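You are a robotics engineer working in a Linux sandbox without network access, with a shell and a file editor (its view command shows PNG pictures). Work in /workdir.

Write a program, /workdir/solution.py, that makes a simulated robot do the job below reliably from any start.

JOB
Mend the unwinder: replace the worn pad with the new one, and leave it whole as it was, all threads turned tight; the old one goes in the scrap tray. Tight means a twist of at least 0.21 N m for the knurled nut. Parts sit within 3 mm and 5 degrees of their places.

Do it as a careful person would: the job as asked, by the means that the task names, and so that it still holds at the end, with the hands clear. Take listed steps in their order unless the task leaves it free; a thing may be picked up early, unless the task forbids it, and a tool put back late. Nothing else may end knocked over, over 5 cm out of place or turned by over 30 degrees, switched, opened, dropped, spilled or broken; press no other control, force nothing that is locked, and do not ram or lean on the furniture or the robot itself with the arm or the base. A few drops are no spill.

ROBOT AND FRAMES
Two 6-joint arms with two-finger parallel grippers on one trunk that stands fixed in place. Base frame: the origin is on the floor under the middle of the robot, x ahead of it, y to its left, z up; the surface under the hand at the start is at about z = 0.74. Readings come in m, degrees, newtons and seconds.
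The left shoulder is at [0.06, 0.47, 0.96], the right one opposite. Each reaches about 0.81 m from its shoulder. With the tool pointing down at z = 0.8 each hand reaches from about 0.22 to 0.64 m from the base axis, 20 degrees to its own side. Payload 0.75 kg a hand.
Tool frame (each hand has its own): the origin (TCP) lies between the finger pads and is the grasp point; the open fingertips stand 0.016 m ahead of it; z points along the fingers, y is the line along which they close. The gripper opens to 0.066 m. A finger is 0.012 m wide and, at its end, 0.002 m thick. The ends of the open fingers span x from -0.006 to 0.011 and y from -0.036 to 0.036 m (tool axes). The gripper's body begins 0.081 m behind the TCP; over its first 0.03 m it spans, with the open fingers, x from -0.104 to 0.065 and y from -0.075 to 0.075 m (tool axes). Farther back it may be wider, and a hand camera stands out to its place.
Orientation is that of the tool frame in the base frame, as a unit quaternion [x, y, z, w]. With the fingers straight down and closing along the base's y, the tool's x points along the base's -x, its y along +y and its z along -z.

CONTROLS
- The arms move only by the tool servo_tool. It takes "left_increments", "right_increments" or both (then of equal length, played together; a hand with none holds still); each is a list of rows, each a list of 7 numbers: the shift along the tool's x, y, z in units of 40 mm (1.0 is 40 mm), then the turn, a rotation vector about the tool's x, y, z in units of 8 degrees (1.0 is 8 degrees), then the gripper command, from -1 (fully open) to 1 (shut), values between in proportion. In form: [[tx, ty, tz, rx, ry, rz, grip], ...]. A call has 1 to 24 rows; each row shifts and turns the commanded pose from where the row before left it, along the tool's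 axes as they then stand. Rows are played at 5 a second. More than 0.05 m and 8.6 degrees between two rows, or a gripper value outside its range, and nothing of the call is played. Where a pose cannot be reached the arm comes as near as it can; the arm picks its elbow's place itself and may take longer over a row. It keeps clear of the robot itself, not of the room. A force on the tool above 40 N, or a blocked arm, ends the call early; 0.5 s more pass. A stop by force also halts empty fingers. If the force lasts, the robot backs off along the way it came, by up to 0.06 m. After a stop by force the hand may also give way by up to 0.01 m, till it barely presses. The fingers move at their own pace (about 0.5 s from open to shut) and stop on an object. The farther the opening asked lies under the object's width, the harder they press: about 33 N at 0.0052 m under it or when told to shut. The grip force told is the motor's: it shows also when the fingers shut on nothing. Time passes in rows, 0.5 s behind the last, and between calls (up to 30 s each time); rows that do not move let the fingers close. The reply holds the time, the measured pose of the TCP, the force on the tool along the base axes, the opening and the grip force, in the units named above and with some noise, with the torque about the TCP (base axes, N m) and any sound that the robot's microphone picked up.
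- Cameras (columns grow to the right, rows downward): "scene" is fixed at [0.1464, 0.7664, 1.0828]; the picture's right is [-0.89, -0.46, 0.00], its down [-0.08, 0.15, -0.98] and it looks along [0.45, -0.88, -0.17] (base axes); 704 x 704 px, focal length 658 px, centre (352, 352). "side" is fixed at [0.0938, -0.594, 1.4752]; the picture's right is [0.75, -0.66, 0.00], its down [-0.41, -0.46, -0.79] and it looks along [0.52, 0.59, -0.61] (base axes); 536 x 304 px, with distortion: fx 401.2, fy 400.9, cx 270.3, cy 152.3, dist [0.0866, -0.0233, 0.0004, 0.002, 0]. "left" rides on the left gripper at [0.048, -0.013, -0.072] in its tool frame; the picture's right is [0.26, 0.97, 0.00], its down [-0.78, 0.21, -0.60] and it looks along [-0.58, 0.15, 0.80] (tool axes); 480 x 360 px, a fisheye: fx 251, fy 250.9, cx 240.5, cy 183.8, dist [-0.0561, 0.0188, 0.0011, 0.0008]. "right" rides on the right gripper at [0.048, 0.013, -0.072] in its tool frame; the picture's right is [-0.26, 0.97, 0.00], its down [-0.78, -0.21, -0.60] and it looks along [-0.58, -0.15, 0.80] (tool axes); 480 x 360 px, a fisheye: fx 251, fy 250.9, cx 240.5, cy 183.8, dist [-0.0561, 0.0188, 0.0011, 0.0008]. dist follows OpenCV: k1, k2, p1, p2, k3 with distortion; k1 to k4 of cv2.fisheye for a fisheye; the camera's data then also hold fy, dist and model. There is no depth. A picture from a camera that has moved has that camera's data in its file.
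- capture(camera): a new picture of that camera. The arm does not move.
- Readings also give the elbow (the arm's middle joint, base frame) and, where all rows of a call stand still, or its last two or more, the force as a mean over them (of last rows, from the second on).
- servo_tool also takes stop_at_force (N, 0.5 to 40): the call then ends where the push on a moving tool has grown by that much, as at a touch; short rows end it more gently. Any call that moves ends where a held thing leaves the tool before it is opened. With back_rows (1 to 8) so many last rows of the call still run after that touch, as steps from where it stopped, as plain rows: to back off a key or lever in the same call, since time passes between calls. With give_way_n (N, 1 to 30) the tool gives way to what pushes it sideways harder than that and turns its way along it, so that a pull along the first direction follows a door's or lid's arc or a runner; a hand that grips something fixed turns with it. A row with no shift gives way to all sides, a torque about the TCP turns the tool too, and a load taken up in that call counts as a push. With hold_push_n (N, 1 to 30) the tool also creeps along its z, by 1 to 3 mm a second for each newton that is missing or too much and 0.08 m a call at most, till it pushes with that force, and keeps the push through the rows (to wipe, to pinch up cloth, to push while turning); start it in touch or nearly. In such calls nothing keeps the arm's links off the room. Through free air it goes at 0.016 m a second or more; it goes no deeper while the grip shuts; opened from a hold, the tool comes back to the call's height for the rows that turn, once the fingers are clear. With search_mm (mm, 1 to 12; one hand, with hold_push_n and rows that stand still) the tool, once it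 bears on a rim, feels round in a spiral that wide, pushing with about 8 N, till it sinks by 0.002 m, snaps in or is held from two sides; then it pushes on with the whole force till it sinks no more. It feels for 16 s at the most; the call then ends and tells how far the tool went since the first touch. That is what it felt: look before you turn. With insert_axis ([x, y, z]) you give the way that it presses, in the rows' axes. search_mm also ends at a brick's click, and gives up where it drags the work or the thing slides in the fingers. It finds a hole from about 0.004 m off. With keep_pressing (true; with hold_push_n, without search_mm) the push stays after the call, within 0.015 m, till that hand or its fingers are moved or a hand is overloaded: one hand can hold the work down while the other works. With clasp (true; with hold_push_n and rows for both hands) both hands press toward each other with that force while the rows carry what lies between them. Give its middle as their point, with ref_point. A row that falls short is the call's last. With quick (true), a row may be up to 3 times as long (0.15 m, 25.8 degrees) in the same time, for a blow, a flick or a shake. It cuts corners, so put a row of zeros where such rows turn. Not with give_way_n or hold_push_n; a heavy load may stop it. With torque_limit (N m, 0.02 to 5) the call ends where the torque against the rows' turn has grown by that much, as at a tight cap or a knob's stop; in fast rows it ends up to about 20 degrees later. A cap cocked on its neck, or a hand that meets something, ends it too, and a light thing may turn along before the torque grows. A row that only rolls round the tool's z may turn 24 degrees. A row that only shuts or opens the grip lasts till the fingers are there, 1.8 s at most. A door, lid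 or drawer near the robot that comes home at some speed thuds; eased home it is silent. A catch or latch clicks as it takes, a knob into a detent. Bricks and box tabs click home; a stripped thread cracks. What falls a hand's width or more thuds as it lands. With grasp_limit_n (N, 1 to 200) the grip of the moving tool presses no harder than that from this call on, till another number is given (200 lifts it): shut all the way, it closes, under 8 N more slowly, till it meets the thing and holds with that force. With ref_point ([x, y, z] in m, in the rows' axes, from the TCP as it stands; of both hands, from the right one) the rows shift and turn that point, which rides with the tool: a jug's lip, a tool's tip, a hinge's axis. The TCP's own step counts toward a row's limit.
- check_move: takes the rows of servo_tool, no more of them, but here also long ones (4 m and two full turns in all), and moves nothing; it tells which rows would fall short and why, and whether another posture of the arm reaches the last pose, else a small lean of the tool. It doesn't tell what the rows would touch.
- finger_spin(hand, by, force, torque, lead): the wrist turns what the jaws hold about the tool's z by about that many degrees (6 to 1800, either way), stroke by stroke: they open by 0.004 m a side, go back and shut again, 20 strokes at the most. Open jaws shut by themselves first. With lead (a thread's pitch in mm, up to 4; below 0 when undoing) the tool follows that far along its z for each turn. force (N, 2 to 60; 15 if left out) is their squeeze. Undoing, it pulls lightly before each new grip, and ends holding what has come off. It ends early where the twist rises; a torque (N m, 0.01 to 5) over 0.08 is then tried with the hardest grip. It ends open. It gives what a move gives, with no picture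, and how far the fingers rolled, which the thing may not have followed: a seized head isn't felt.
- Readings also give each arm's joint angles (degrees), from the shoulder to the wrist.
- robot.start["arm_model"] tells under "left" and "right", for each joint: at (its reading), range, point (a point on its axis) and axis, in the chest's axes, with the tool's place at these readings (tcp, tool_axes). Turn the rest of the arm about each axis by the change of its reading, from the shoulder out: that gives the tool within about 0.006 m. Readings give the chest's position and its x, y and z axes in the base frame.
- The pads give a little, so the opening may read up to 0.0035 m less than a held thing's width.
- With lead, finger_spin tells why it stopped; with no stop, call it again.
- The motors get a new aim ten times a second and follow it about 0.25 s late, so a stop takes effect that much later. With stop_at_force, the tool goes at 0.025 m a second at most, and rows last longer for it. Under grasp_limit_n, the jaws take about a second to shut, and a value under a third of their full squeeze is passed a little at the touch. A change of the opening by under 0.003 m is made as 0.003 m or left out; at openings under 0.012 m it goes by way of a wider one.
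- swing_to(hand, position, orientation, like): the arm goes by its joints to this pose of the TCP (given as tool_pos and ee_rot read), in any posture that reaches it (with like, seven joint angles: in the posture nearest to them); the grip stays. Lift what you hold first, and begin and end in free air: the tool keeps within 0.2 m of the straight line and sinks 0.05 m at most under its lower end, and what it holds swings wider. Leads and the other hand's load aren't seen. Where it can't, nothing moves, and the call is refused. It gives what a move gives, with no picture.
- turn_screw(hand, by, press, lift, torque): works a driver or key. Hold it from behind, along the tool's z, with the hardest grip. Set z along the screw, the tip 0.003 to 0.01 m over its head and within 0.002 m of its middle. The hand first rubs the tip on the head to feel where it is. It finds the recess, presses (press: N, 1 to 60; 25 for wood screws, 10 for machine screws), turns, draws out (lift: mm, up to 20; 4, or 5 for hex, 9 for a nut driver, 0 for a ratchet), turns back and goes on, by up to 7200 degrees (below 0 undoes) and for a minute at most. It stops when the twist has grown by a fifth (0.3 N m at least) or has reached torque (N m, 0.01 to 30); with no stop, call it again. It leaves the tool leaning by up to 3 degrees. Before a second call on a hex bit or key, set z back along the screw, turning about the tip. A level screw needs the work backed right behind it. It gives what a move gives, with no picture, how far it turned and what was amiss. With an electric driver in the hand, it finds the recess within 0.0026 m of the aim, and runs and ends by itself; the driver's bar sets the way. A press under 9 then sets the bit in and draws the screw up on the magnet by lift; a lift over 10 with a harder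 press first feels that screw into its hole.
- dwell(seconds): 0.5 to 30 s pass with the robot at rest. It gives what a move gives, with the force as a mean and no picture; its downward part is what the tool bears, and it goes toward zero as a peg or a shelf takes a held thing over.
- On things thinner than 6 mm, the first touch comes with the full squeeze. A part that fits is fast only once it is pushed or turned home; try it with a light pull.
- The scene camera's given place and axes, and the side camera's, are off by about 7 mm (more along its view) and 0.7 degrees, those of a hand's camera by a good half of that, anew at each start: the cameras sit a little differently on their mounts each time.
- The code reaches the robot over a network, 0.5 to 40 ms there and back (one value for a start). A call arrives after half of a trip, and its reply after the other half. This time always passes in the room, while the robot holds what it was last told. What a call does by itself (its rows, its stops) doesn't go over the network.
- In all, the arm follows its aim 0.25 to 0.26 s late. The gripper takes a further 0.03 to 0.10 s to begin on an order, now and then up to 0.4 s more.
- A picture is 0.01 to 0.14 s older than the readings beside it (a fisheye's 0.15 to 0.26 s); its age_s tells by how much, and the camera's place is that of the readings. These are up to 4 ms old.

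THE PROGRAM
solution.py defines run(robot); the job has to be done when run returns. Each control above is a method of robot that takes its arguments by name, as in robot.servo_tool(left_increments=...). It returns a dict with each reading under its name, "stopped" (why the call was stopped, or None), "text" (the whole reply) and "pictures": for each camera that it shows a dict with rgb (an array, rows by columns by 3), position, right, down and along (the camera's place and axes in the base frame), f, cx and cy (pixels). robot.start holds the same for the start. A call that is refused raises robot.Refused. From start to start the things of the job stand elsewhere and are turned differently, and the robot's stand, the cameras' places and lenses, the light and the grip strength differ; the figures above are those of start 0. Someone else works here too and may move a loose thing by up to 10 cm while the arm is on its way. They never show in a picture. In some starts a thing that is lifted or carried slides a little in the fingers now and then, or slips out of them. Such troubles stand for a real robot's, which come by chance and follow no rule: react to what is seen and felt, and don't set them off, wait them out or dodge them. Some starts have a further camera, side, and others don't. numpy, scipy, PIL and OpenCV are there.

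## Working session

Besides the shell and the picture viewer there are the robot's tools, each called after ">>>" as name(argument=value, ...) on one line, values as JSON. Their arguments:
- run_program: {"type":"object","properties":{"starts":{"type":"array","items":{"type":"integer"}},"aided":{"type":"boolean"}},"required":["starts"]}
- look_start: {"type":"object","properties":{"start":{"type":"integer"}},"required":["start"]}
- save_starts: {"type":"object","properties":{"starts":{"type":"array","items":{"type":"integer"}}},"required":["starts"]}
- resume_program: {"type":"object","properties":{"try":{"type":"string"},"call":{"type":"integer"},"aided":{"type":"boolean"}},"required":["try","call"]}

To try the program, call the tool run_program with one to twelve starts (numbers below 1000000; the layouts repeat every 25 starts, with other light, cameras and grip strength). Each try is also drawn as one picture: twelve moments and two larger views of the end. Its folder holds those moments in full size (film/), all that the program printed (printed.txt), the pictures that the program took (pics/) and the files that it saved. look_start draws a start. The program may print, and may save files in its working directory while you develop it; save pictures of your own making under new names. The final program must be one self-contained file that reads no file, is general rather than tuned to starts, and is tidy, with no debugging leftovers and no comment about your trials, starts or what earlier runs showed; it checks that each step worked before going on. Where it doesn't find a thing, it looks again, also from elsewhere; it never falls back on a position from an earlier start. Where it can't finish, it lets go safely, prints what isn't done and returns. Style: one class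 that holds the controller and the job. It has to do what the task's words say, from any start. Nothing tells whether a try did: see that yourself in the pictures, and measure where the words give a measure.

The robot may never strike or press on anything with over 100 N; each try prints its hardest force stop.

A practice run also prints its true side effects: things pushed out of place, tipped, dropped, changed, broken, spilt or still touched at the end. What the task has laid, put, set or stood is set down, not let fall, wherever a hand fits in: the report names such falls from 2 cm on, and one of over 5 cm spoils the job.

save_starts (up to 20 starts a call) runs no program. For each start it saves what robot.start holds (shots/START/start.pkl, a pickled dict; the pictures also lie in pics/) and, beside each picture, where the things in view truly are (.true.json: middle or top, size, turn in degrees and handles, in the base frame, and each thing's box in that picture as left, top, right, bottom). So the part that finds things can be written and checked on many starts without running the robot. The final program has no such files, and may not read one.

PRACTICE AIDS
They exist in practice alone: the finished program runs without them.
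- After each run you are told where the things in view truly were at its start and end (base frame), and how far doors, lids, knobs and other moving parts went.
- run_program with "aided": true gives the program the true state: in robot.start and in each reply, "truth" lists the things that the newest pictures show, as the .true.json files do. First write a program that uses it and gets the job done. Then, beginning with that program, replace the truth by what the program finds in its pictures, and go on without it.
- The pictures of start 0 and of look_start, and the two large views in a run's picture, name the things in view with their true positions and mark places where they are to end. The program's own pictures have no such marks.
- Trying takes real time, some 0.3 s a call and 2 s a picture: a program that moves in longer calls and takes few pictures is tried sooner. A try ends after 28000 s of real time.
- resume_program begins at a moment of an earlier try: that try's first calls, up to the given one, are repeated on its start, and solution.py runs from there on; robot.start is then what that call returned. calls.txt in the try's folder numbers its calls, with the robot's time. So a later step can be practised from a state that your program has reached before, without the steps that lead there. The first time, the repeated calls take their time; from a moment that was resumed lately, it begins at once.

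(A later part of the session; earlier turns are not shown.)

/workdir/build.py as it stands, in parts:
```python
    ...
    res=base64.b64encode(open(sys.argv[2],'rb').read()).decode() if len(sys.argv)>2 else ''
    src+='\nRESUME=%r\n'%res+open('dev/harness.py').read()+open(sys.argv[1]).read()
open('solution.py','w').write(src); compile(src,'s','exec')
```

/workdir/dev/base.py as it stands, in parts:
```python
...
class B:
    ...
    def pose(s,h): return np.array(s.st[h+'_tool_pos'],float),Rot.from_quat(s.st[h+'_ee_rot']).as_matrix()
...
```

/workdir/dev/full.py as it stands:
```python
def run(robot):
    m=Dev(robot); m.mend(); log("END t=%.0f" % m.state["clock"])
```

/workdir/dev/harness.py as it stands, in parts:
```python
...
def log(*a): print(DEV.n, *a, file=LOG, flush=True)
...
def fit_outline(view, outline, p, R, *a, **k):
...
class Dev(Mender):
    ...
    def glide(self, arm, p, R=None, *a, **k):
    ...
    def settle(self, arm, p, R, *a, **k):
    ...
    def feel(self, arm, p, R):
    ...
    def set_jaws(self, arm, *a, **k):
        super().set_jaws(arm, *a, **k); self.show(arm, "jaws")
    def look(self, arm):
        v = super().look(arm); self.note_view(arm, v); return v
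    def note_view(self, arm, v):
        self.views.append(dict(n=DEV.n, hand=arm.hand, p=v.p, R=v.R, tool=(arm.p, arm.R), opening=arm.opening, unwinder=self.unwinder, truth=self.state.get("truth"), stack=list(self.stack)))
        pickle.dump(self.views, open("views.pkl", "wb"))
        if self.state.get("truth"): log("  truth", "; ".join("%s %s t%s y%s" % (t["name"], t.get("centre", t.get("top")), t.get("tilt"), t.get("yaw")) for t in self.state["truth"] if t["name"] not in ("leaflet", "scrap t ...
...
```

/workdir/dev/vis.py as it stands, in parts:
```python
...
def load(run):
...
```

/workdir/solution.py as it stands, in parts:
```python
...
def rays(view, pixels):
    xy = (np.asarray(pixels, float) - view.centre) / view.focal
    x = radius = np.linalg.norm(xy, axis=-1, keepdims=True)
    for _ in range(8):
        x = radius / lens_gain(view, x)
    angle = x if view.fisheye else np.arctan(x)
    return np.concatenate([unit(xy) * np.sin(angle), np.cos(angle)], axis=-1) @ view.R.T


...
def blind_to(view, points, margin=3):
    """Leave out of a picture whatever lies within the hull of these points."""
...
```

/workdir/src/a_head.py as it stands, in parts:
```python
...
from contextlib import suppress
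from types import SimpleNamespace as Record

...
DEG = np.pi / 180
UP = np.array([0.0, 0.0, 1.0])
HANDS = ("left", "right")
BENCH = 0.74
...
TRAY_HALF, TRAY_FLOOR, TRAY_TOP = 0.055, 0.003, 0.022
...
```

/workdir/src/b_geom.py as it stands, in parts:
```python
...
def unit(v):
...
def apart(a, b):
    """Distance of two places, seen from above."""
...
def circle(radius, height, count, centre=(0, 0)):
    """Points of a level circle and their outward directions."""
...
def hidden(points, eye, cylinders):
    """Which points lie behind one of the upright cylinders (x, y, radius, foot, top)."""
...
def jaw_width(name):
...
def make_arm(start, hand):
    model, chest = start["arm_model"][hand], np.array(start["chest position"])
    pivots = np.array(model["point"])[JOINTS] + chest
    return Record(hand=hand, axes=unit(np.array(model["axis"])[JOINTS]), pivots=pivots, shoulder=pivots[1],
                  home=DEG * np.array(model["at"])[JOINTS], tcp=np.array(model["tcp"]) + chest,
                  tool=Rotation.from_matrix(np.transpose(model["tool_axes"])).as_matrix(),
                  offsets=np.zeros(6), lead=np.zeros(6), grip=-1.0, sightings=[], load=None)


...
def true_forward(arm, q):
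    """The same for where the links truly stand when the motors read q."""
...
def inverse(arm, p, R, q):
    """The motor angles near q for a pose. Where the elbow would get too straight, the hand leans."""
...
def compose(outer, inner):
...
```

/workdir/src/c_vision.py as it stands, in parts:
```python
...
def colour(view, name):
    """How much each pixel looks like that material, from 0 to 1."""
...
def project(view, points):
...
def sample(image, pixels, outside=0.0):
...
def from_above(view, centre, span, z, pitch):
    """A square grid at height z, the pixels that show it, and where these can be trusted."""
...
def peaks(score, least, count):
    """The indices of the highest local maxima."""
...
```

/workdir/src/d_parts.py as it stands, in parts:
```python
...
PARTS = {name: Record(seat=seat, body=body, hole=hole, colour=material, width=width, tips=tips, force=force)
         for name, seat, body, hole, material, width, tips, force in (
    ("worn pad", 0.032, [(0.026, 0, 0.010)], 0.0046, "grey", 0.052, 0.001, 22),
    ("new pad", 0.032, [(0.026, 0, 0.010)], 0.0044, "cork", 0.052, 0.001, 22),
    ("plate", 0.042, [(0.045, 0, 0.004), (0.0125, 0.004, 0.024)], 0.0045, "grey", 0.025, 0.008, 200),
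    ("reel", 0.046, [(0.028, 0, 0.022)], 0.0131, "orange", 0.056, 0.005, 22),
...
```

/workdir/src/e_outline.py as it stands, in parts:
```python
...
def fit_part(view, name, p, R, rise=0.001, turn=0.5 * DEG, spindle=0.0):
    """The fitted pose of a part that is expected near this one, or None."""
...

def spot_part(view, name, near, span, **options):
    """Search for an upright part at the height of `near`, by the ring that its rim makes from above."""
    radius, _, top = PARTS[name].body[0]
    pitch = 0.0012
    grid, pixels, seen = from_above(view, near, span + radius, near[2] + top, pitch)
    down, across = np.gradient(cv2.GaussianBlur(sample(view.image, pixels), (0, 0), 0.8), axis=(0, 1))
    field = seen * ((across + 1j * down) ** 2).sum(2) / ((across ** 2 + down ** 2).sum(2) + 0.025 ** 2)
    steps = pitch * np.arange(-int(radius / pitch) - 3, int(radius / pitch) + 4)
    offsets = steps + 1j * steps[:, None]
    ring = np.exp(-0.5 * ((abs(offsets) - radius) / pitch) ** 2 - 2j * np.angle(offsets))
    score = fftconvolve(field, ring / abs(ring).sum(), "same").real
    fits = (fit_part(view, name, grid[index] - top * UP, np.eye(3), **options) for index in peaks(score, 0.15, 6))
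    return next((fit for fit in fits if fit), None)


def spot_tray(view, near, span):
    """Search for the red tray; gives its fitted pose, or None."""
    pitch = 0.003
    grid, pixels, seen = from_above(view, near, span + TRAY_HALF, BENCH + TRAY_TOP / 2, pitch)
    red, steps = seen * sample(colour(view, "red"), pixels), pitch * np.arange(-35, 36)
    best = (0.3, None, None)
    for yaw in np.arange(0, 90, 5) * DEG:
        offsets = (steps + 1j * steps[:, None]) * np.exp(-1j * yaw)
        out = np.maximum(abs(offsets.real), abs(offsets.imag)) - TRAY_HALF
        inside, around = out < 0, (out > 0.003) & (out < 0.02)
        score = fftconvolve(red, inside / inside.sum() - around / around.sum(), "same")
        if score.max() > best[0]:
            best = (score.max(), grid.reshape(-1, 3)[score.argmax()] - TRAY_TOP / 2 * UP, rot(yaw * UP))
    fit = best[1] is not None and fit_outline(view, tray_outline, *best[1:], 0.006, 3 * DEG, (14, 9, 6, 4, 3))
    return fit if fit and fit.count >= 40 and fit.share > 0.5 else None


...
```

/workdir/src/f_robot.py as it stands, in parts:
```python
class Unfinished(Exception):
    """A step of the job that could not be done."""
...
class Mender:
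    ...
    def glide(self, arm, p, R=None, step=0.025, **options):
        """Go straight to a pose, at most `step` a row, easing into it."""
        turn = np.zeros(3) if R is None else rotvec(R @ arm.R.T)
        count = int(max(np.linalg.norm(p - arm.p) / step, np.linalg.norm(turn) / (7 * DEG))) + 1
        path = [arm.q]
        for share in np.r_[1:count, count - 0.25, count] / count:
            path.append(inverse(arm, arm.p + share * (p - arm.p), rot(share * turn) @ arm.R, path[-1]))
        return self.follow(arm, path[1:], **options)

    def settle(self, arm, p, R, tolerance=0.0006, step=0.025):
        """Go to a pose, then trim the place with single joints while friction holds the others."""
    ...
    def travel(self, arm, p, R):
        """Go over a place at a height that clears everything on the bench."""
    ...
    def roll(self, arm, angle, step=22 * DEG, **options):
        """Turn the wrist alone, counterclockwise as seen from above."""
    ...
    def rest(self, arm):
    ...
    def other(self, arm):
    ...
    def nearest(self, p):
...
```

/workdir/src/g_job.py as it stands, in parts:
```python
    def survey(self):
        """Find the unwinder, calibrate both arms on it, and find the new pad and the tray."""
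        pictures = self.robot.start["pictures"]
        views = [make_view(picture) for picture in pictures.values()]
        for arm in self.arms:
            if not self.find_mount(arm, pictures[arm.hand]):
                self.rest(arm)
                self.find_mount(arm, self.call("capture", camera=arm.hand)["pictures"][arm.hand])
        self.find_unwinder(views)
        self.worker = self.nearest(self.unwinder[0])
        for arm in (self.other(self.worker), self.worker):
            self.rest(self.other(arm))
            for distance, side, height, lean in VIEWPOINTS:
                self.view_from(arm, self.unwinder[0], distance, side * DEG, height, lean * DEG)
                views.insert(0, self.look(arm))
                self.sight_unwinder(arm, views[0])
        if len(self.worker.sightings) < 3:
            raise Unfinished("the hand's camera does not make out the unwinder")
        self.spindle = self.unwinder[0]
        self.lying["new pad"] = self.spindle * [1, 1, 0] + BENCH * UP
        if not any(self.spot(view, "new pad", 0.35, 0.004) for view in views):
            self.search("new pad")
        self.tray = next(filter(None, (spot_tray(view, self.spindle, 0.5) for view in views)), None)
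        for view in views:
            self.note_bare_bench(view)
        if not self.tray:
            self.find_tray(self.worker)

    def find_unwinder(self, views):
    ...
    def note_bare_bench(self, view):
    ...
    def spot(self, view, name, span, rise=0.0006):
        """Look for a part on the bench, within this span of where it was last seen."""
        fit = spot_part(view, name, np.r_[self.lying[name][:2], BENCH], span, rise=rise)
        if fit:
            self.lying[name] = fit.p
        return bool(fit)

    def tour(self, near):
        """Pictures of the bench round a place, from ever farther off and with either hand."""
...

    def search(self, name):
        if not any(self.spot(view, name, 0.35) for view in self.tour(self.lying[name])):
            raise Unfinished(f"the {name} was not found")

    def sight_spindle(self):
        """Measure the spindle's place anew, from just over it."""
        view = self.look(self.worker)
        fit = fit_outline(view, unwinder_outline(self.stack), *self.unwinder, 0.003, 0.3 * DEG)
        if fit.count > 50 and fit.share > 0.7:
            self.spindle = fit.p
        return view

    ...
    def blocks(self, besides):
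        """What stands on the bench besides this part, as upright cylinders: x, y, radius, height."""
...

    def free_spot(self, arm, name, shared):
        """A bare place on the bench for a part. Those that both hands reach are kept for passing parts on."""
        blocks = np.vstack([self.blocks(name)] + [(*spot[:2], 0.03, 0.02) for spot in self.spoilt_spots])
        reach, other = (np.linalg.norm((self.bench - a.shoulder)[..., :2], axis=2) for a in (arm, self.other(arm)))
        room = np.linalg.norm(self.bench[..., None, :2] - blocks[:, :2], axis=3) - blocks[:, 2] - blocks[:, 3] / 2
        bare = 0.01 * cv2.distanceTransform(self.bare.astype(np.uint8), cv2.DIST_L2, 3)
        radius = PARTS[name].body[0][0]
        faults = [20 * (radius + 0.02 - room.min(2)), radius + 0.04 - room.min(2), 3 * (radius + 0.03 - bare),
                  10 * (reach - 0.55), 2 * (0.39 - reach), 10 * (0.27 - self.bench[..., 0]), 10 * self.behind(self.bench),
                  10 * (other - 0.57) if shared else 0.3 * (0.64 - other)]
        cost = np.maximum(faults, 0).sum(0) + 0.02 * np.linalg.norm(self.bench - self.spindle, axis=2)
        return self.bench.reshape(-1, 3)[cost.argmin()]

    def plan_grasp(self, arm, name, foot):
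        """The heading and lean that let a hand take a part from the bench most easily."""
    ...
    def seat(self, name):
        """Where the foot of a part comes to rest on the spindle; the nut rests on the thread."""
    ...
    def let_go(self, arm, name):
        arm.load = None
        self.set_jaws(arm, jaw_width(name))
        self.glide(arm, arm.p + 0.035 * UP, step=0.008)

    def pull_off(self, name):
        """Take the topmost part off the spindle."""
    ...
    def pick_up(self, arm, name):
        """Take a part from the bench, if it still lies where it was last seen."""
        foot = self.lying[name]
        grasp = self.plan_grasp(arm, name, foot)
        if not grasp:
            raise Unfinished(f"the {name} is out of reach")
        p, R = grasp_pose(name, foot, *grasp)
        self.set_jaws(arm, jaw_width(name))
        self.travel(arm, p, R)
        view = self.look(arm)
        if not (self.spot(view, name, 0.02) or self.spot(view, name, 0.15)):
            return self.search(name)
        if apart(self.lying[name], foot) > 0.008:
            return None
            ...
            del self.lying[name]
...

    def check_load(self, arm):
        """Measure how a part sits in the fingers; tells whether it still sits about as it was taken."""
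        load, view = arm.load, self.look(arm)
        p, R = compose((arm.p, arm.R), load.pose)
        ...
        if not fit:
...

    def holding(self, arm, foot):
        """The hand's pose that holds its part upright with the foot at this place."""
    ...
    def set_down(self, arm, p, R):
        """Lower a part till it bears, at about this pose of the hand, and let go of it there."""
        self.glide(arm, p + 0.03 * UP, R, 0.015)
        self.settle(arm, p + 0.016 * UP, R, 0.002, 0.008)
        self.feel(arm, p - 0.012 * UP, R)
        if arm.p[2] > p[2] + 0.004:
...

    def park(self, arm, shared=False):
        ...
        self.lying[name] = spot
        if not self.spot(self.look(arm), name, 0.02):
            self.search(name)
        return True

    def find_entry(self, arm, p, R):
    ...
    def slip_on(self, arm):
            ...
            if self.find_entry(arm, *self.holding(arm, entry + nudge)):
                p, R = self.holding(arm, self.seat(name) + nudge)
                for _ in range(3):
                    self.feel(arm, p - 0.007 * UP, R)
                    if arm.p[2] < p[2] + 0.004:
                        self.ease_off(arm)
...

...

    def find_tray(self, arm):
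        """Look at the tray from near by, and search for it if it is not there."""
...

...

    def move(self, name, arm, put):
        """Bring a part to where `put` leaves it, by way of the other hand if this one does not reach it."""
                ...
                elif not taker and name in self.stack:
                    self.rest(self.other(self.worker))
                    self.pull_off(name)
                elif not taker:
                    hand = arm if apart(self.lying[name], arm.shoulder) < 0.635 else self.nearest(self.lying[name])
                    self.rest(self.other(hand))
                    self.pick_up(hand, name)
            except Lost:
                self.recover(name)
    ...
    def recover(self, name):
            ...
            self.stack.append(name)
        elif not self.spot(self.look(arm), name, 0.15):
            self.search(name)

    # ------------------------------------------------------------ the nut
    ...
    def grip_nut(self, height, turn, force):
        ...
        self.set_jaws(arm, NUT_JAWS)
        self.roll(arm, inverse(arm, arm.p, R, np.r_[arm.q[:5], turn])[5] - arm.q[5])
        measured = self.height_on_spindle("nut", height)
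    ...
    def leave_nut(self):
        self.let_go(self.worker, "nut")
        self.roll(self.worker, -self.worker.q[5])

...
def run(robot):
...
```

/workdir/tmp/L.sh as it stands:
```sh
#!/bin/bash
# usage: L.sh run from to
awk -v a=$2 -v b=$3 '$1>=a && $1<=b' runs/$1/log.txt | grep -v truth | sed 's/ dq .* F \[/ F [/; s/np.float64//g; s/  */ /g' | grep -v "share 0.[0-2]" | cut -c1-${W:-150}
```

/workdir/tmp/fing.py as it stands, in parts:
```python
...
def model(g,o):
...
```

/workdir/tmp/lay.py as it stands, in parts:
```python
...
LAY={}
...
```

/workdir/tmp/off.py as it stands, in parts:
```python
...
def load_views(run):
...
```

```bash
cd /workdir; cat > tmp/bench.py <<'E'
import sys,re; sys.path.insert(0,'/workdir/tmp')
exec(open('/workdir/tmp/off.py').read())
from lay import LAY
from multiprocessing import Pool
def cases(run):
    s=int(run.split('start')[-1]); V=load_views(run); ly={'new pad':np.r_[LAY[s%25]['new pad']['centre'][:2],BENCH]}; last=None; cur=None; out=[]; done=set()
    for l in open(run+'/log.txt'):
        n=int(l.split()[0])
        for k in sorted(V):
            if k<n and k not in done:
                done.add(k)
                if k>33:
                    for name,p in ly.items(): out.append((V[k],name,p.copy()))
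        m=re.search(r'fit_part n \d+ share (\S+) p \[(.*?)\]',l)
        if m and float(m[1])>0.6:
            last=np.array(m[2].split(),float)/1e3
            if cur=='new pad' and 'new pad' in ly and last[2]<0.745: ly[cur]=last
        m=re.search(r'>> (move|pick_up \w+) (worn pad|new pad|plate|reel|cheek|nut)',l)
        if m: cur=m[2]
        if '<< park True' in l: ly[cur]=last
        if '>> close_on' in l: ly.pop(cur,None)
    return out
def visible(v,name,p):
    px=project(v,p+circle(PARTS[name].body[0][0],0.01,24)[0])
    return (sample(v.blind,px,1.0)<0.5).mean()>0.9 and unit(v.p-p)[2]>0.5 and np.linalg.norm(v.p-p)<0.33
def job(run):
    res=[]
    for v,name,p in cases(run):
        if len(sys.argv)>2 and name not in sys.argv[2].split(','): continue
        vis=visible(v,name,p)
        f=spot_part(v,name,np.r_[p[:2]+[0.05,-0.03],BENCH],0.2,rise=0.002)
        res.append((name,vis,'none' if not f else 'hit' if apart(f.p,p)<0.016 else 'FALSE',run,v.d['n'],None if not f else f.p*1e3,None if not f else f.share,np.linalg.norm(v.p-p)))
    return res
if __name__=='__main__':
    R=sum(Pool(6).map(job,sorted(glob.glob('/workdir/runs/'+sys.argv[1]))),[])
    from collections import Counter
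    for k,c in sorted(Counter(r[:3] for r in R).items()): print(k,c)
    for r in R:
        if r[2]=='FALSE' or (r[1] and r[2]=='none'): print(r[0],r[2],r[3][-11:],r[4],r[5],r[6],'%.2f'%r[7])
E
nproc; time python3 tmp/bench.py '018_*' | head -120
```

```text
2
('cheek', np.False_, 'FALSE') 2
('cheek', np.False_, 'hit') 48
('cheek', np.False_, 'none') 157
('cheek', np.True_, 'hit') 62
('cheek', np.True_, 'none') 1
('new pad', np.False_, 'hit') 41
('new pad', np.False_, 'none') 204
('new pad', np.True_, 'FALSE') 1
('new pad', np.True_, 'hit') 93
('new pad', np.True_, 'none') 15
('nut', np.False_, 'FALSE') 1
('nut', np.False_, 'hit') 23
('nut', np.False_, 'none') 188
('nut', np.True_, 'hit') 83
('nut', np.True_, 'none') 2
('plate', np.False_, 'hit') 57
('plate', np.False_, 'none') 134
('plate', np.True_, 'hit') 27
('reel', np.False_, 'hit') 19
('reel', np.False_, 'none') 172
('reel', np.True_, 'hit') 50
('worn pad', np.True_, 'hit') 11
new pad none /018_start0 208 None None 0.29
nut none /018_start0 236 None None 0.25
new pad none /018_start2 191 None None 0.32
nut none /018_start2 191 None None 0.26
new pad none /018_start2 224 None None 0.26
cheek FALSE /018_start2 294 [281.91   5.29 740.84] 0.9375 0.76
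new pad none /018_start2 316 None None 0.14
nut FALSE /018_start2 379 [267.72 125.47 737.93] 0.7397260273972602 0.17
cheek FALSE /018_start2 447 [701.39  62.98 740.  ] 0.6730769230769231 0.24
new pad FALSE /018_start4 531 [570.63 276.15 740.82] 0.84375 0.14
new pad none /018_start4 543 None None 0.14
new pad none /018_start4 551 None None 0.13
new pad none /018_start4 559 None None 0.14
new pad none /018_start4 567 None None 0.13
new pad none /018_start4 575 None None 0.14
new pad none /018_start4 583 None None 0.13
new pad none /018_start4 591 None None 0.14
new pad none /018_start4 599 None None 0.13
new pad none /018_start4 607 None None 0.13
new pad none /018_start4 615 None None 0.14
new pad none /018_start6 131 None None 0.31
cheek none /018_start6 254 None None 0.23
real	1m11.982s
user	2m8.015s
sys	0m7.067s
```

```bash
cd /workdir; cat > tmp/v.py <<'E'
import sys
exec(open('/workdir/tmp/off.py').read())
ims=[]; C={}
for a in sys.argv[1:]:
    r,n=a.split(':'); V=C.setdefault(r,None) or load_views('/workdir/runs/'+r); C[r]=V
    im=np.ascontiguousarray(V[int(n)].rgb[...,::-1]); cv2.putText(im,a,(5,15),0,0.5,(0,255,255),1); ims.append(im)
while len(ims)%3: ims.append(ims[0]*0)
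cv2.imwrite('/workdir/tmp/a.png',np.vstack([np.hstack(ims[i:i+3]) for i in range(0,len(ims),3)]))
E
python3 tmp/v.py 018_start2:294 018_start2:379 018_start2:447 018_start2:316 018_start0:236 018_start6:254 018_start0:346 018_start2:224 018_start4:522;  grep -E "park|free_spot|fit_part" runs/018_start2/log.txt | sed -n 1,200p | grep -E -A2 "<< free" | cut -c1-120
```

```text
131 << free_spot [360. 140. 740.]
134   fit v134_0.jpg fit_part n 60 share 0.86 p [360.39 139.71 874.41] moved [0.22 0.48 1.47] [ 0.5  -0.41  0.  ]
146   fit v146_0.jpg fit_part n 83 share 0.86 p [360.51 140.27 740.37] moved [ 0.01 -0.23  0.37] [-0.23 -0.09 -0.  ]
--
158 << free_spot [450. 280. 740.]
161   fit v161_0.jpg fit_part n 72 share 0.96 p [449.37 276.99 869.23] moved [-0.14 -0.53  1.13] [-0.18  0.33 -0.  ]
174   fit v174_0.jpg fit_part n 93 share 1.00 p [452.79 278.2  739.53] moved [ 1.19  0.2  -0.47] [ 0.01  0.28 -0.  ]
--
188 << free_spot [270. 140. 740.]
191   fit v191_0.jpg fit_part n 75 share 0.95 p [271.88 141.32 873.2 ] moved [0.36 0.64 0.84] [0.12 0.26 0.  ]
204   fit v204_0.jpg fit_part n 96 share 1.00 p [271.49 137.75 740.01] moved [0.29 0.15 0.01] [0.09 0.25 0.  ]
--
221 << free_spot [280.  10. 740.]
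224   fit v224_0.jpg fit_part n 72 share 0.94 p [281.88   9.2  861.28] moved [ 0.2  -0.31  0.43] [-0.15  0.12 -0.  ]
235   fit v235_0.jpg fit_part n 89 share 0.96 p [283.18   8.52 739.79] moved [-0.22 -0.08 -0.21] [-0.25 -0.02 -0.  ]
--
249 << free_spot [360. -40. 740.]
252   fit v252_0.jpg fit_part n 72 share 0.91 p [362.02 -38.4  870.85] moved [0.23 0.52 0.51] [-0.05 -0.03 -0.  ]
265   fit v265_0.jpg fit_part n 94 share 0.98 p [361.96 -44.7  740.54] moved [ 1.16 -0.7   0.54] [ 0.05  0.14 -0.  ]
--
363 << free_spot [360. 220. 740.]
366   fit v366_0.jpg fit_part n 67 share 0.85 p [360.63 218.15 874.65] moved [-0.21  0.28  0.04] [1.59 1.53 0.02]
379   fit v379_0.jpg fit_part n 81 share 0.84 p [362.11 218.39 739.4 ] moved [ 0.11 -0.01 -0.6 ] [-0.09  0.03 -0.  ]
```

View /workdir/tmp/a.png

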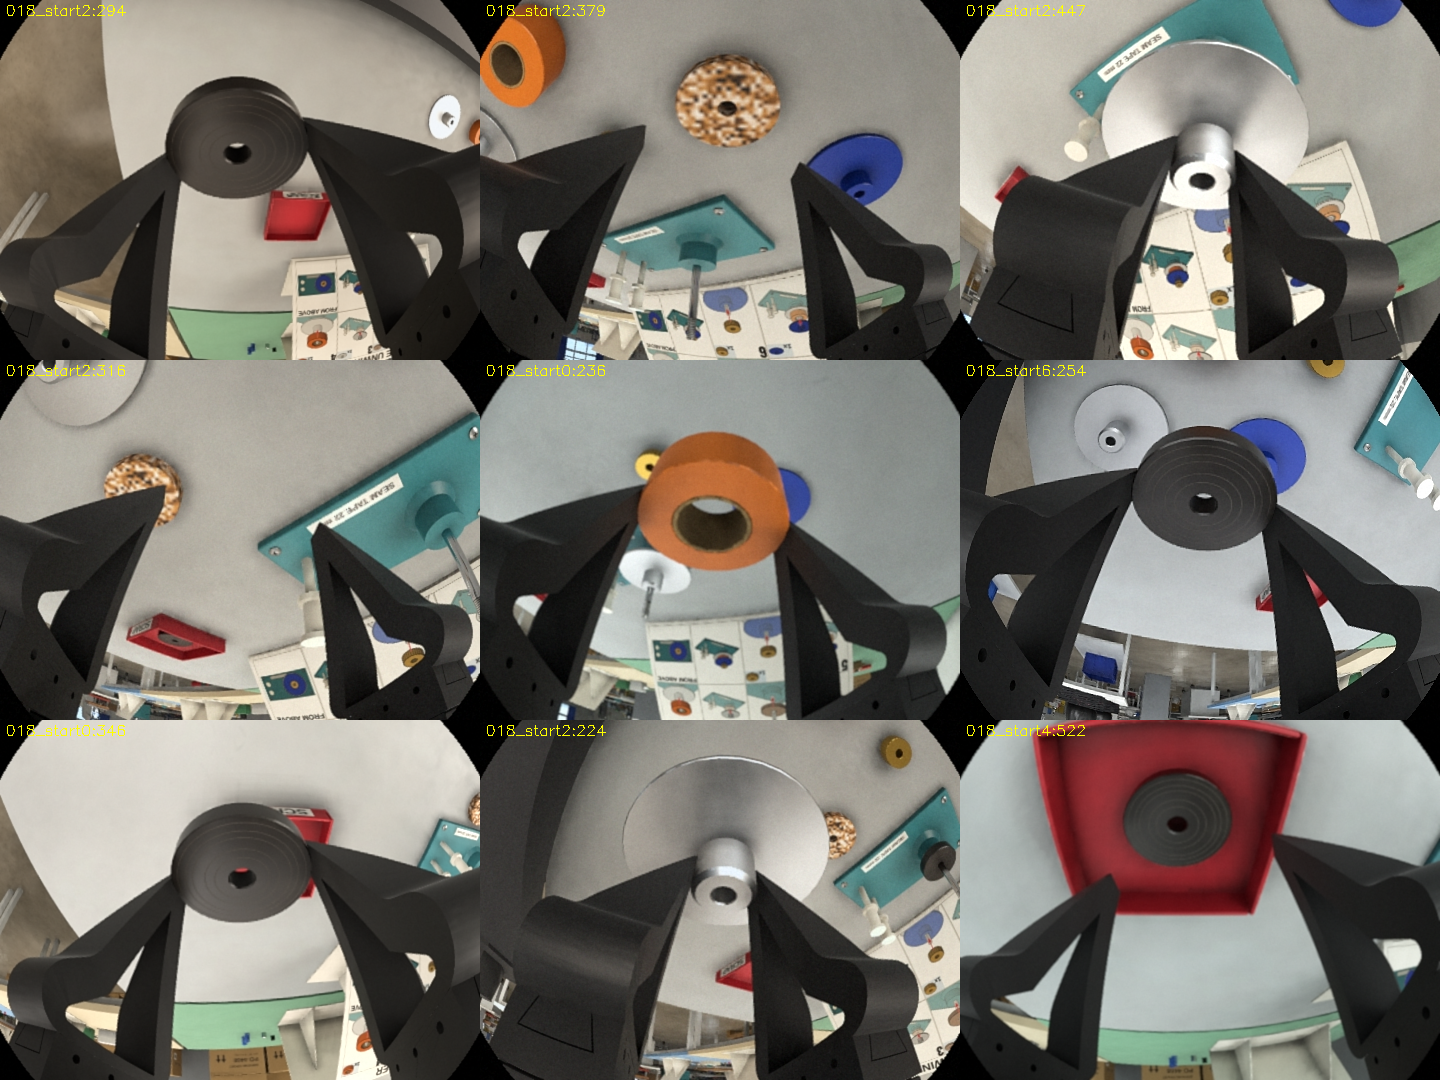

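```bash
cd /workdir; python3 - <<'E'
s=open('src/e_outline.py').read()
old=s[s.index('def spot_part('):s.index('def spot_tray(')]
new='''def spot_part(view, name, near, span, screens=(), rise=0.0006):
    """Search for an upright part at the height of `near` and not behind the screens, by the ring that its rim makes."""
    radius, _, top = PARTS[name].body[0]
    pitch = 0.0012
    grid, pixels, seen = from_above(view, near, span + radius, near[2] + top, pitch)
    plan = sample(view.image, pixels)
    if PARTS[name].colour == "cork":
        plan = cv2.morphologyEx(sample(colour(view, "cork"), pixels), cv2.MORPH_CLOSE, np.ones((5, 5))) / 2
    down, across = np.gradient(np.atleast_3d(cv2.GaussianBlur(plan, (0, 0), 0.8)), axis=(0, 1))
    field = seen * ((across + 1j * down) ** 2).sum(2) / ((across ** 2 + down ** 2).sum(2) + 0.025 ** 2)
    steps = pitch * np.arange(-int(radius / pitch) - 3, int(radius / pitch) + 4)
    offsets = steps + 1j * steps[:, None]
    ring = np.exp(-0.5 * ((abs(offsets) - radius) / pitch) ** 2 - 2j * np.angle(offsets))
    score = fftconvolve(field, ring / abs(ring).sum(), "same").real
    centres = np.array([grid[index] for index in peaks(score, 0.15, 12)] + [near + top * UP])
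    fits = (fit_part(view, name, centre - top * UP, np.eye(3), rise) for centre in centres[~hidden(centres, view.p, screens)])
    return next(filter(None, fits), None)


'''
s=s.replace(old,new)
s=s.replace("fit_outline(view, tray_outline, *best[1:], 0.006, 3 * DEG, (14, 9, 6, 4, 3))","fit_outline(view, tray_outline, *best[1:], [0.006, 0.006, 0.002], [DEG, DEG, 3 * DEG], (14, 9, 6, 4, 3))")
open('src/e_outline.py','w').write(s)
E
python3 tmp/bench.py '018_*' 'new pad' | head -120;  W=170 tmp/L.sh 018_start2 300 364 | grep -v glide
```

```text
('new pad', np.False_, 'hit') 47
('new pad', np.False_, 'none') 198
('new pad', np.True_, 'FALSE') 2
('new pad', np.True_, 'hit') 104
('new pad', np.True_, 'none') 3
new pad none /018_start0 208 None None 0.29
new pad none /018_start2 191 None None 0.32
new pad FALSE /018_start2 316 [374.31 -31.2  740.23] 0.8367346938775511 0.14
new pad FALSE /018_start4 531 [570.63 276.15 740.82] 0.84375 0.14
new pad none /018_start6 131 None None 0.31
300 press p [ 549.11 -206.82 768.29] moved [ 0.51 0.09 -5.36] lag [ 0.32 -0.43 0.28] F [-8.3, -4.6, 3.1]
301 press p [ 547.22 -207.35 762.5 ] moved [-1.89 -0.53 -5.79] lag [-1.61 -0.81 0.01] F [-6.8, -3.9, 5.7]
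302 press p [ 551.3 -205.27 762.24] moved [ 4.07 2.08 -0.26] lag [2.41 1.41 5.26] F [-8.9, -4.6, 7.2]
303 feel False to [ 548.88 -206.68 756.98] short [2.84 1.05 5.57]
304 jaws right p [ 551.73 -205.63 762.55] z [ 11.02 5.88 -55.92] q [27.26 47.83 74.22 0.77 46.8 -1.52] F [-1.7, -1.2, -0.3] T [0.02, -0.18, 0.03] op 0.0659 0.0
305 << set_down True
307 fit v307_0.jpg fit_part n 93 share 0.97 p [ 551.25 -206.25 741.4 ] moved [-0.68 -0.3 1.4 ] [-0.01 -0.14 -0. ]
307 << scrap True
307 << move None
307 CHECKPOINT move ('worn pad',)
307 >> move new pad left g t=392
309 >> pick_up left new pad t=398
309 >> plan_grasp left new pad [397.27 31.67 738.75] t=398
309 << plan_grasp ((-0.9148287706621256), 0.20943951023931956)
310 jaws left p [502.25 141.75 929.78] z [ -0.14 -0.21 -57.3 ] q [37.08 44.38 46.34 0.3 88.34 30.5 ] F [-12.4, 9.6, -2.7] T [-0.16, -0.1, -0.04] op 0.0659 0.0
313 fit v313_0.jpg fit_part n 79 share 0.82 p [398. 33.34 740. ] moved [-0.06 -0.33 -0. ] [-0.07 -0.02 0. ]
316 << pick_up None
316 >> pick_up left new pad t=406
316 >> plan_grasp left new pad [398. 33.34 740. ] t=406
316 << plan_grasp ((-0.9119255147110652), 0.20943951023931956)
317 jaws left p [398.52 32.53 803.61] z [ 7.32 -9.23 -56.07] q [52.91 43.23 74.47 -0.19 49.47 -0.79] F [-1.5, 3.6, 2.3] T [0.13, 0.17, 0.03] op 0.0659 0.0
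321 fit v321_0.jpg fit_part n 89 share 0.93 p [374.38 -31.31 739.98] moved [-0.02 -0.25 -0.02] [ 0.12 -0.06 -0. ]
321 << pick_up None
321 >> pick_up left new pad t=411
321 >> plan_grasp left new pad [374.38 -31.31 739.98] t=411
321 << plan_grasp ((-1.0105320689438653), 0.20943951023931956)
322 jaws left p [399.69 33.24 888.63] z [ 7.6 -9.5 -55.99] q [52.78 36.17 70.07 -0.2 60.59 -1.14] F [10.0, -12.7, -1.5] T [0.14, 0.19, 0.0] op 0.0659 0.1
325 fit v325_0.jpg fit_part n 83 share 0.86 p [374.73 -30.77 740.01] moved [-0.45 -0.26 0.01] [-0.09 -0.04 0. ]
328 fit v328_0.jpg fit_part n 82 share 0.85 p [374.53 -30.94 740.03] moved [0.2 0.23 0.03] [-0.08 -0.12 -0. ]
328 >> close_on left new pad [374.53 -30.94 740.03] -1.0105320689438653 0.20943951023931956 t=418
331 settle True calls 3 err [1.1 0.02 0.07] [-0.2 -0.09 0.01]
332 press p [375.85 -31.21 766.33] moved [-0.42 0.74 -6.3 ] lag [0.13 0.75 0.24] F [-6.4, 10.2, 3.6]
333 press p [375.55 -30.53 759.43] moved [-0.31 0.68 -6.9 ] lag [ 0.37 1.43 -0.12] F [-3.6, 8.0, 3.4]
333 feel True to [375.18 -31.96 759.55] short [ 0.37 1.43 -0.12]
341 settle True calls 8 err [0.53 0.03 0.77] [0.16 0.25 0.96]
342 jaws left p [373.62 -32.84 759.13] z [ 6.05 -9.84 -56.12] q [58.61 55.81 58.9 0.12 52.69 -0.88] F [6.9, -10.5, 0.7] T [0.06, 0.03, 0.01] op 0.0496 19.1
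342 << close_on True
343 << pick_up None
343 >> slip_on left t=435
345 settle True calls 1 err [ 0.54 -0.37 1.11] [-0.24 -0.18 0.06]
345 >> check_load left t=439
347 fit v347_0.jpg fit_part n 68 share 0.85 p [491.12 125.9 853.8 ] moved [-1.4 -1.19 0.94] [-1.15 0.34 -0.01]
347 << check_load True
347 >> find_entry left [493.17 126.29 862.6 ] t=440
348 settle True calls 1 err [-0.02 -0.46 -0.07] [0.39 0.29 0.3 ]
349 press p [492.72 125.97 862.14] moved [-0.43 0.14 -3.39] lag [-0.02 -0.2 -0.37] F [-8.3, 6.8, 1.1]
350 press p [492.23 126.55 860.06] moved [-0.5 0.58 -2.08] lag [-0.08 0.04 0.56] F [-3.4, 1.5, 1.1]
350 << find_entry True
351 press p [491.87 127.09 853.61] moved [-0.36 0.55 -6.46] lag [-0.43 0.57 -0.5 ] F [11.5, -11.1, -1.8]
352 press p [492.03 127.04 848.18] moved [ 0.16 -0.05 -5.42] lag [-0.34 0.53 0.04] F [-1.5, 2.5, 3.9]
353 press p [493.36 126.81 843.09] moved [ 1.34 -0.23 -5.1 ] lag [0.92 0.32 0.9 ] F [-4.7, 4.7, 1.2]
354 press p [493.52 126.25 841.17] moved [ 0.16 -0.56 -1.92] lag [ 1.01 -0.21 4.94] F [-8.4, 8.3, 7.3]
355 feel False to [493.17 126.29 782.6 ] short [ 0.37 0.05 58.56]
356 press p [493.59 126.2 841.02] moved [ 0.04 -0.14 -0.15] lag [ 0.08 -0.13 5.71] F [-13.4, 11.5, 9.3]
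357 press p [493.95 125.86 840.09] moved [ 0.36 -0.34 -0.93] lag [ 0.48 -0.47 10.64] F [-4.6, 4.0, 16.1]
358 feel False to [493.17 126.29 782.6 ] short [-0.34 0.25 52.89]
359 press p [493.11 126.37 834.2 ] moved [ 0.28 -0.17 -1.29] lag [ 0.24 -0.14 4.58] F [-1.5, 0.5, 3.5]
360 press p [493.42 125.79 829.28] moved [ 0.31 -0.58 -4.92] lag [ 0.51 -0.69 5.54] F [0.3, -0.3, 3.7]
361 press p [493.8 125.99 828.29] moved [ 0.38 0.2 -0.99] lag [ 0.85 -0.46 10.43] F [-8.8, 7.8, 11.3]
362 feel False to [493.17 126.29 782.6 ] short [ 0.23 0.1 45.79]
363 >> park left t=456
363 >> free_spot left new pad False t=456
363 << free_spot [360. 220. 740.]
364 >> check_load left t=458
```

```bash
cd /workdir; python3 - <<'E'
import re
def sub(path, pairs):
    s=open(path).read()
    for a,b in pairs:
        assert s.count(a)==1,(path,a,s.count(a))
        s=s.replace(a,b)
    open(path,'w').write(s)
def between(path,a,b,new):
    s=open(path).read(); i=s.index(a); j=s.index(b,i); open(path,'w').write(s[:i]+new+s[j:])
G='src/g_job.py'
sub('src/a_head.py',[("from types import","from itertools import chain\nfrom types import")])
sub('src/b_geom.py',[("""                  offsets=np.zeros(6), lead""","""                  spin=-np.sign(np.dot(model["axis"][6], model["tool_axes"][2])),
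                  offsets=np.zeros(6), lead""")])
sub('src/f_robot.py',[('''    def look(self, arm):
        """A picture of the hand at rest, posed by the calibration and blind where the fingers are."""''','''    def look(self, arm, at_load=False):
        """A picture of the hand at rest, posed by the calibration and blind to the fingers and what they hold."""'''),
('''arm.R.T)
        return view

    def find_mount''','''arm.R.T)
        if arm.load and not at_load:
            p, R = compose((arm.p, arm.R), arm.load.pose)
            blind_to(view, p + np.vstack([circle(radius, z, 24)[0] for radius, *ends in PARTS[arm.load.name].body
                                          for z in ends]) @ R.T)
        return view

    def find_mount''')])
sub(G,[("load, view = arm.load, self.look(arm)","load, view = arm.load, self.look(arm, at_load=True)"),
("np.r_[arm.q[:5], turn])[5] - arm.q[5])","np.r_[arm.q[:5], arm.spin * turn])[5] - arm.q[5])"),
("self.roll(arm, inverse(","self.roll(arm, arm.spin * (inverse("),
("[5] - arm.q[5])","[5] - arm.q[5]))"),
("self.roll(self.worker, -self.worker.q[5])","self.roll(self.worker, -self.worker.spin * self.worker.q[5])"),
('''        if not any(self.spot(view, "new pad", 0.35, 0.004) for view in views):
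            self.search("new pad")
        self.tray = next(filter(None, (spot_tray(view, self.spindle, 0.5) for view in views)), None)
        for view in views:
            self.note_bare_bench(view)
        if not self.tray:
            self.find_tray(self.worker)
''','''        self.search("new pad", *views)
        self.find_tray(self.spindle, *views)
        for view in views:
            self.note_bare_bench(view)
'''),
("span, rise=rise)","span, self.screens(name), rise)"),
('''        if not (self.spot(view, name, 0.02) or self.spot(view, name, 0.15)):
            return self.search(name)
''','''        if not self.spot(view, name, 0.02):
            return self.search(name, view)
'''),
('''        if not self.spot(self.look(arm), name, 0.02):
            self.search(name)
        return True
''','''        self.confirm(arm, name)
        return True
'''),
('''        elif not self.spot(self.look(arm), name, 0.15):
            self.search(name)
''','''        else:
            self.search(name, self.look(arm))
'''),
('''        self.glide(arm, p + 0.03 * UP, R, 0.015)
        self.settle(arm, p + 0.016 * UP, R, 0.002, 0.008)
''','''        self.glide(arm, p + 0.045 * UP, R, 0.015)
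        self.settle(arm, p + 0.03 * UP, R, 0.002, 0.008)
'''),
('''                for _ in range(3):
                    self.feel(arm, p - 0.007 * UP, R)
''','''                for _ in range(8):
                    self.feel(arm, np.r_[arm.p[:2], p[2] - 0.007], R)
'''),
("p, R = self.holding(arm, self.seat(name) + nudge)","p, R = self.holding(arm, self.seat(name))"),
('''        foot = self.lying[name]
        grasp = self.plan_grasp(arm, name, foot)
        if not grasp:
            raise Unfinished(f"the {name} is out of reach")
''','''        foot = self.lying[name]
        grasp = self.plan_grasp(arm, name, foot)
        if not grasp:
            arm = self.other(arm)
            grasp = self.plan_grasp(arm, name, foot)
        if not grasp:
            raise Unfinished(f"the {name} is out of reach")
        self.rest(self.other(arm))
'''),
('''"""Take a part from the bench, if it still lies where it was last seen."""''','''"""Take a part from the bench if it still lies where it was last seen, with the other hand if need be."""'''),
('''                    hand = arm if apart(self.lying[name], arm.shoulder) < 0.635 else self.nearest(self.lying[name])
                    self.rest(self.other(hand))
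                    self.pick_up(hand, name)
''','''                    self.pick_up(arm, name)
'''),
('''                    self.rest(self.other(self.worker))
                    self.pull_off(name)
''','''                    self.pull_off(name)
'''),
('''        self.set_jaws(arm, jaw_width(name))
        self.travel(arm, p, R)
        self.settle(arm, np.r_[p[:2], max(''','''        self.rest(self.other(arm))
        self.set_jaws(arm, jaw_width(name))
        self.travel(arm, p, R)
        self.settle(arm, np.r_[p[:2], max('''),
('''    def free_spot(''','''    def screens(self, besides):
        """The same things as cylinders that hide what lies behind them."""
        return [(x, y, radius, BENCH, BENCH + top) for x, y, radius, top in self.blocks(besides) if radius < TRAY_HALF]

    def free_spot('''),
])
between(G,"    def search(self","    def sight_spindle",'''    def search(self, name, *views):
        """Look for a part in these pictures and then in new ones, till two of them show it at the same place."""
        near, places = np.r_[self.lying[name][:2], BENCH], []
        for view in chain(views, self.tour(near)):
            fit = spot_part(view, name, near, 0.3, self.screens(name), 0.003)
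            if fit and any(apart(fit.p, place) < 0.015 for place in places):
                self.lying[name] = np.r_[fit.p[:2], BENCH]
                return
            places += [fit.p] if fit else []
        raise Unfinished(f"the {name} was not found")

    def confirm(self, arm, name, rise=0.0006):
        """See where a part lies that the hand has just let go of."""
        view = self.look(arm)
        if not self.spot(view, name, 0.03, rise):
            self.search(name, view)

    def find_tray(self, near, *views):
        self.tray = next(filter(None, (spot_tray(view, near, 0.5) for view in chain(views, self.tour(near)))), None)
        if not self.tray:
            raise Unfinished("the scrap tray was not found")

''')
between(G,"    def find_tray(self, arm)","    def move(",'''    def in_tray(self, arm):
        """The hand's pose for leaving its part in the tray. At full stretch the hand leans, and the part with it."""
        foot = np.r_[self.tray.p[:2], BENCH + TRAY_FLOOR]
        p, R = self.holding(arm, foot)
        for _ in range(4):
            R = true_forward(arm, inverse(arm, p, R, arm.q))[1]
            tilt = np.hypot(*(R @ arm.load.pose[1])[:2, 2])
            p = foot + PARTS[arm.load.name].body[0][0] * tilt * UP - R @ arm.load.pose[0]
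        return p, R

    def scrap(self, arm):
        """Lay the part in the hand in the tray, if that still stands where it was last seen."""
        name, near = arm.load.name, self.tray.p
        self.rest(self.other(arm))
        self.travel(arm, *self.in_tray(arm))
        self.check_load(arm)
        self.find_tray(near, self.look(arm))
        if apart(self.tray.p, near) > 0.03:
            return False
        self.rest(self.other(arm))
        self.travel(arm, *self.in_tray(arm))
        if not self.set_down(arm, *self.in_tray(arm)):
            return False
        self.lying[name] = self.tray.p
        self.confirm(arm, name, 0.003)
        return abs((self.lying[name] - self.tray.p) @ self.tray.R)[:2].max() < TRAY_HALF - 0.015

''')
sub('dev/harness.py',[("def look(self, arm):\n        v = super().look(arm)","def look(self, arm, **k):\n        v = super().look(arm, **k)"),("stack=list(self.stack))","stack=list(self.stack), lying=dict(self.lying))")])
E
python3 build.py dev/full.py; python3 - <<'E'
exec(open('/workdir/solution.py').read().split("RESUME=")[0])
import pickle
st=pickle.load(open('/workdir/shots/0/start.pkl','rb'))
print([make_arm(st,h).spin for h in HANDS])
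E
grep twist runs/018_start2/log.txt | awk '{printf "%s %s | ",$3,$4}'; echo;  grep twist runs/018_start6/log.txt | awk '{printf "%s %s | ",$3,$4}'; grep -E "<< (grip_nut|height)|stopped" runs/018_start6/log.txt | cut -c1-80 | tail -32
```

```text
[np.float64(1.0), np.float64(-1.0)]
68.3 0.35 | 64.6 0.26 | 61.5 0.26 | 58.3 0.17 | 54.7 0.13 | 52.1 0.19 | 50.4 0.33 | 47.1 0.33 | 44.3 0.38 | 41.4 0.38 | 38.8 0.42 | 35.5 0.41 | 32.9 0.4 | 30.2 0.54 | 
71.7 0.36 | 68.6 0.32 | 65.5 0.3 | 61.9 0.28 | 58.5 0.21 | 55.2 0.13 | 51.7 0.06 | 49.2 0.2 | 47.2 0.33 | 44.6 0.4 | 41.9 0.43 | 38.7 0.43 | 35.8 0.51 | 94 << height_on_spindle 0.09113968202833689
95 << grip_nut 0.09113968202833689
100 << height_on_spindle 0.09137659810638676
102 << grip_nut 0.09137659810638676
107 << height_on_spindle 0.0921248865331673
108 << grip_nut 0.0921248865331673
357 << height_on_spindle 0.03348909660816046
406 << height_on_spindle 0.04318372809550464
450 << height_on_spindle 0.048727063249928926
487 << height_on_spindle 0.04777213355146814
529 << height_on_spindle 0.06911845708742748
641 << height_on_spindle 0.09286625329503961
650 << height_on_spindle 0.09167177029755103
653 << grip_nut 0.09167177029755103
660 << height_on_spindle 0.09071288558274337
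661 << grip_nut 0.09071288558274337
668 << height_on_spindle 0.08999563202843308
672 << grip_nut 0.08999563202843308
679 << height_on_spindle 0.0887847059617245
682 << grip_nut 0.0887847059617245
689 << height_on_spindle 0.08768520643279842
690 << grip_nut 0.08768520643279842
697 << height_on_spindle 0.08702484011452805
698 << grip_nut 0.08702484011452805
705 << height_on_spindle 0.08585733355324154
706 << grip_nut 0.08585733355324154
713 << height_on_spindle 0.08444038118065011
718 << grip_nut 0.085
720 servo_tool {'torque_limit': 0.15} stopped stopped in row 5 (left hand): the 
724 << height_on_spindle 0.08432375334250042
726 << grip_nut 0.085
744 << height_on_spindle 0.08539130347726309
```

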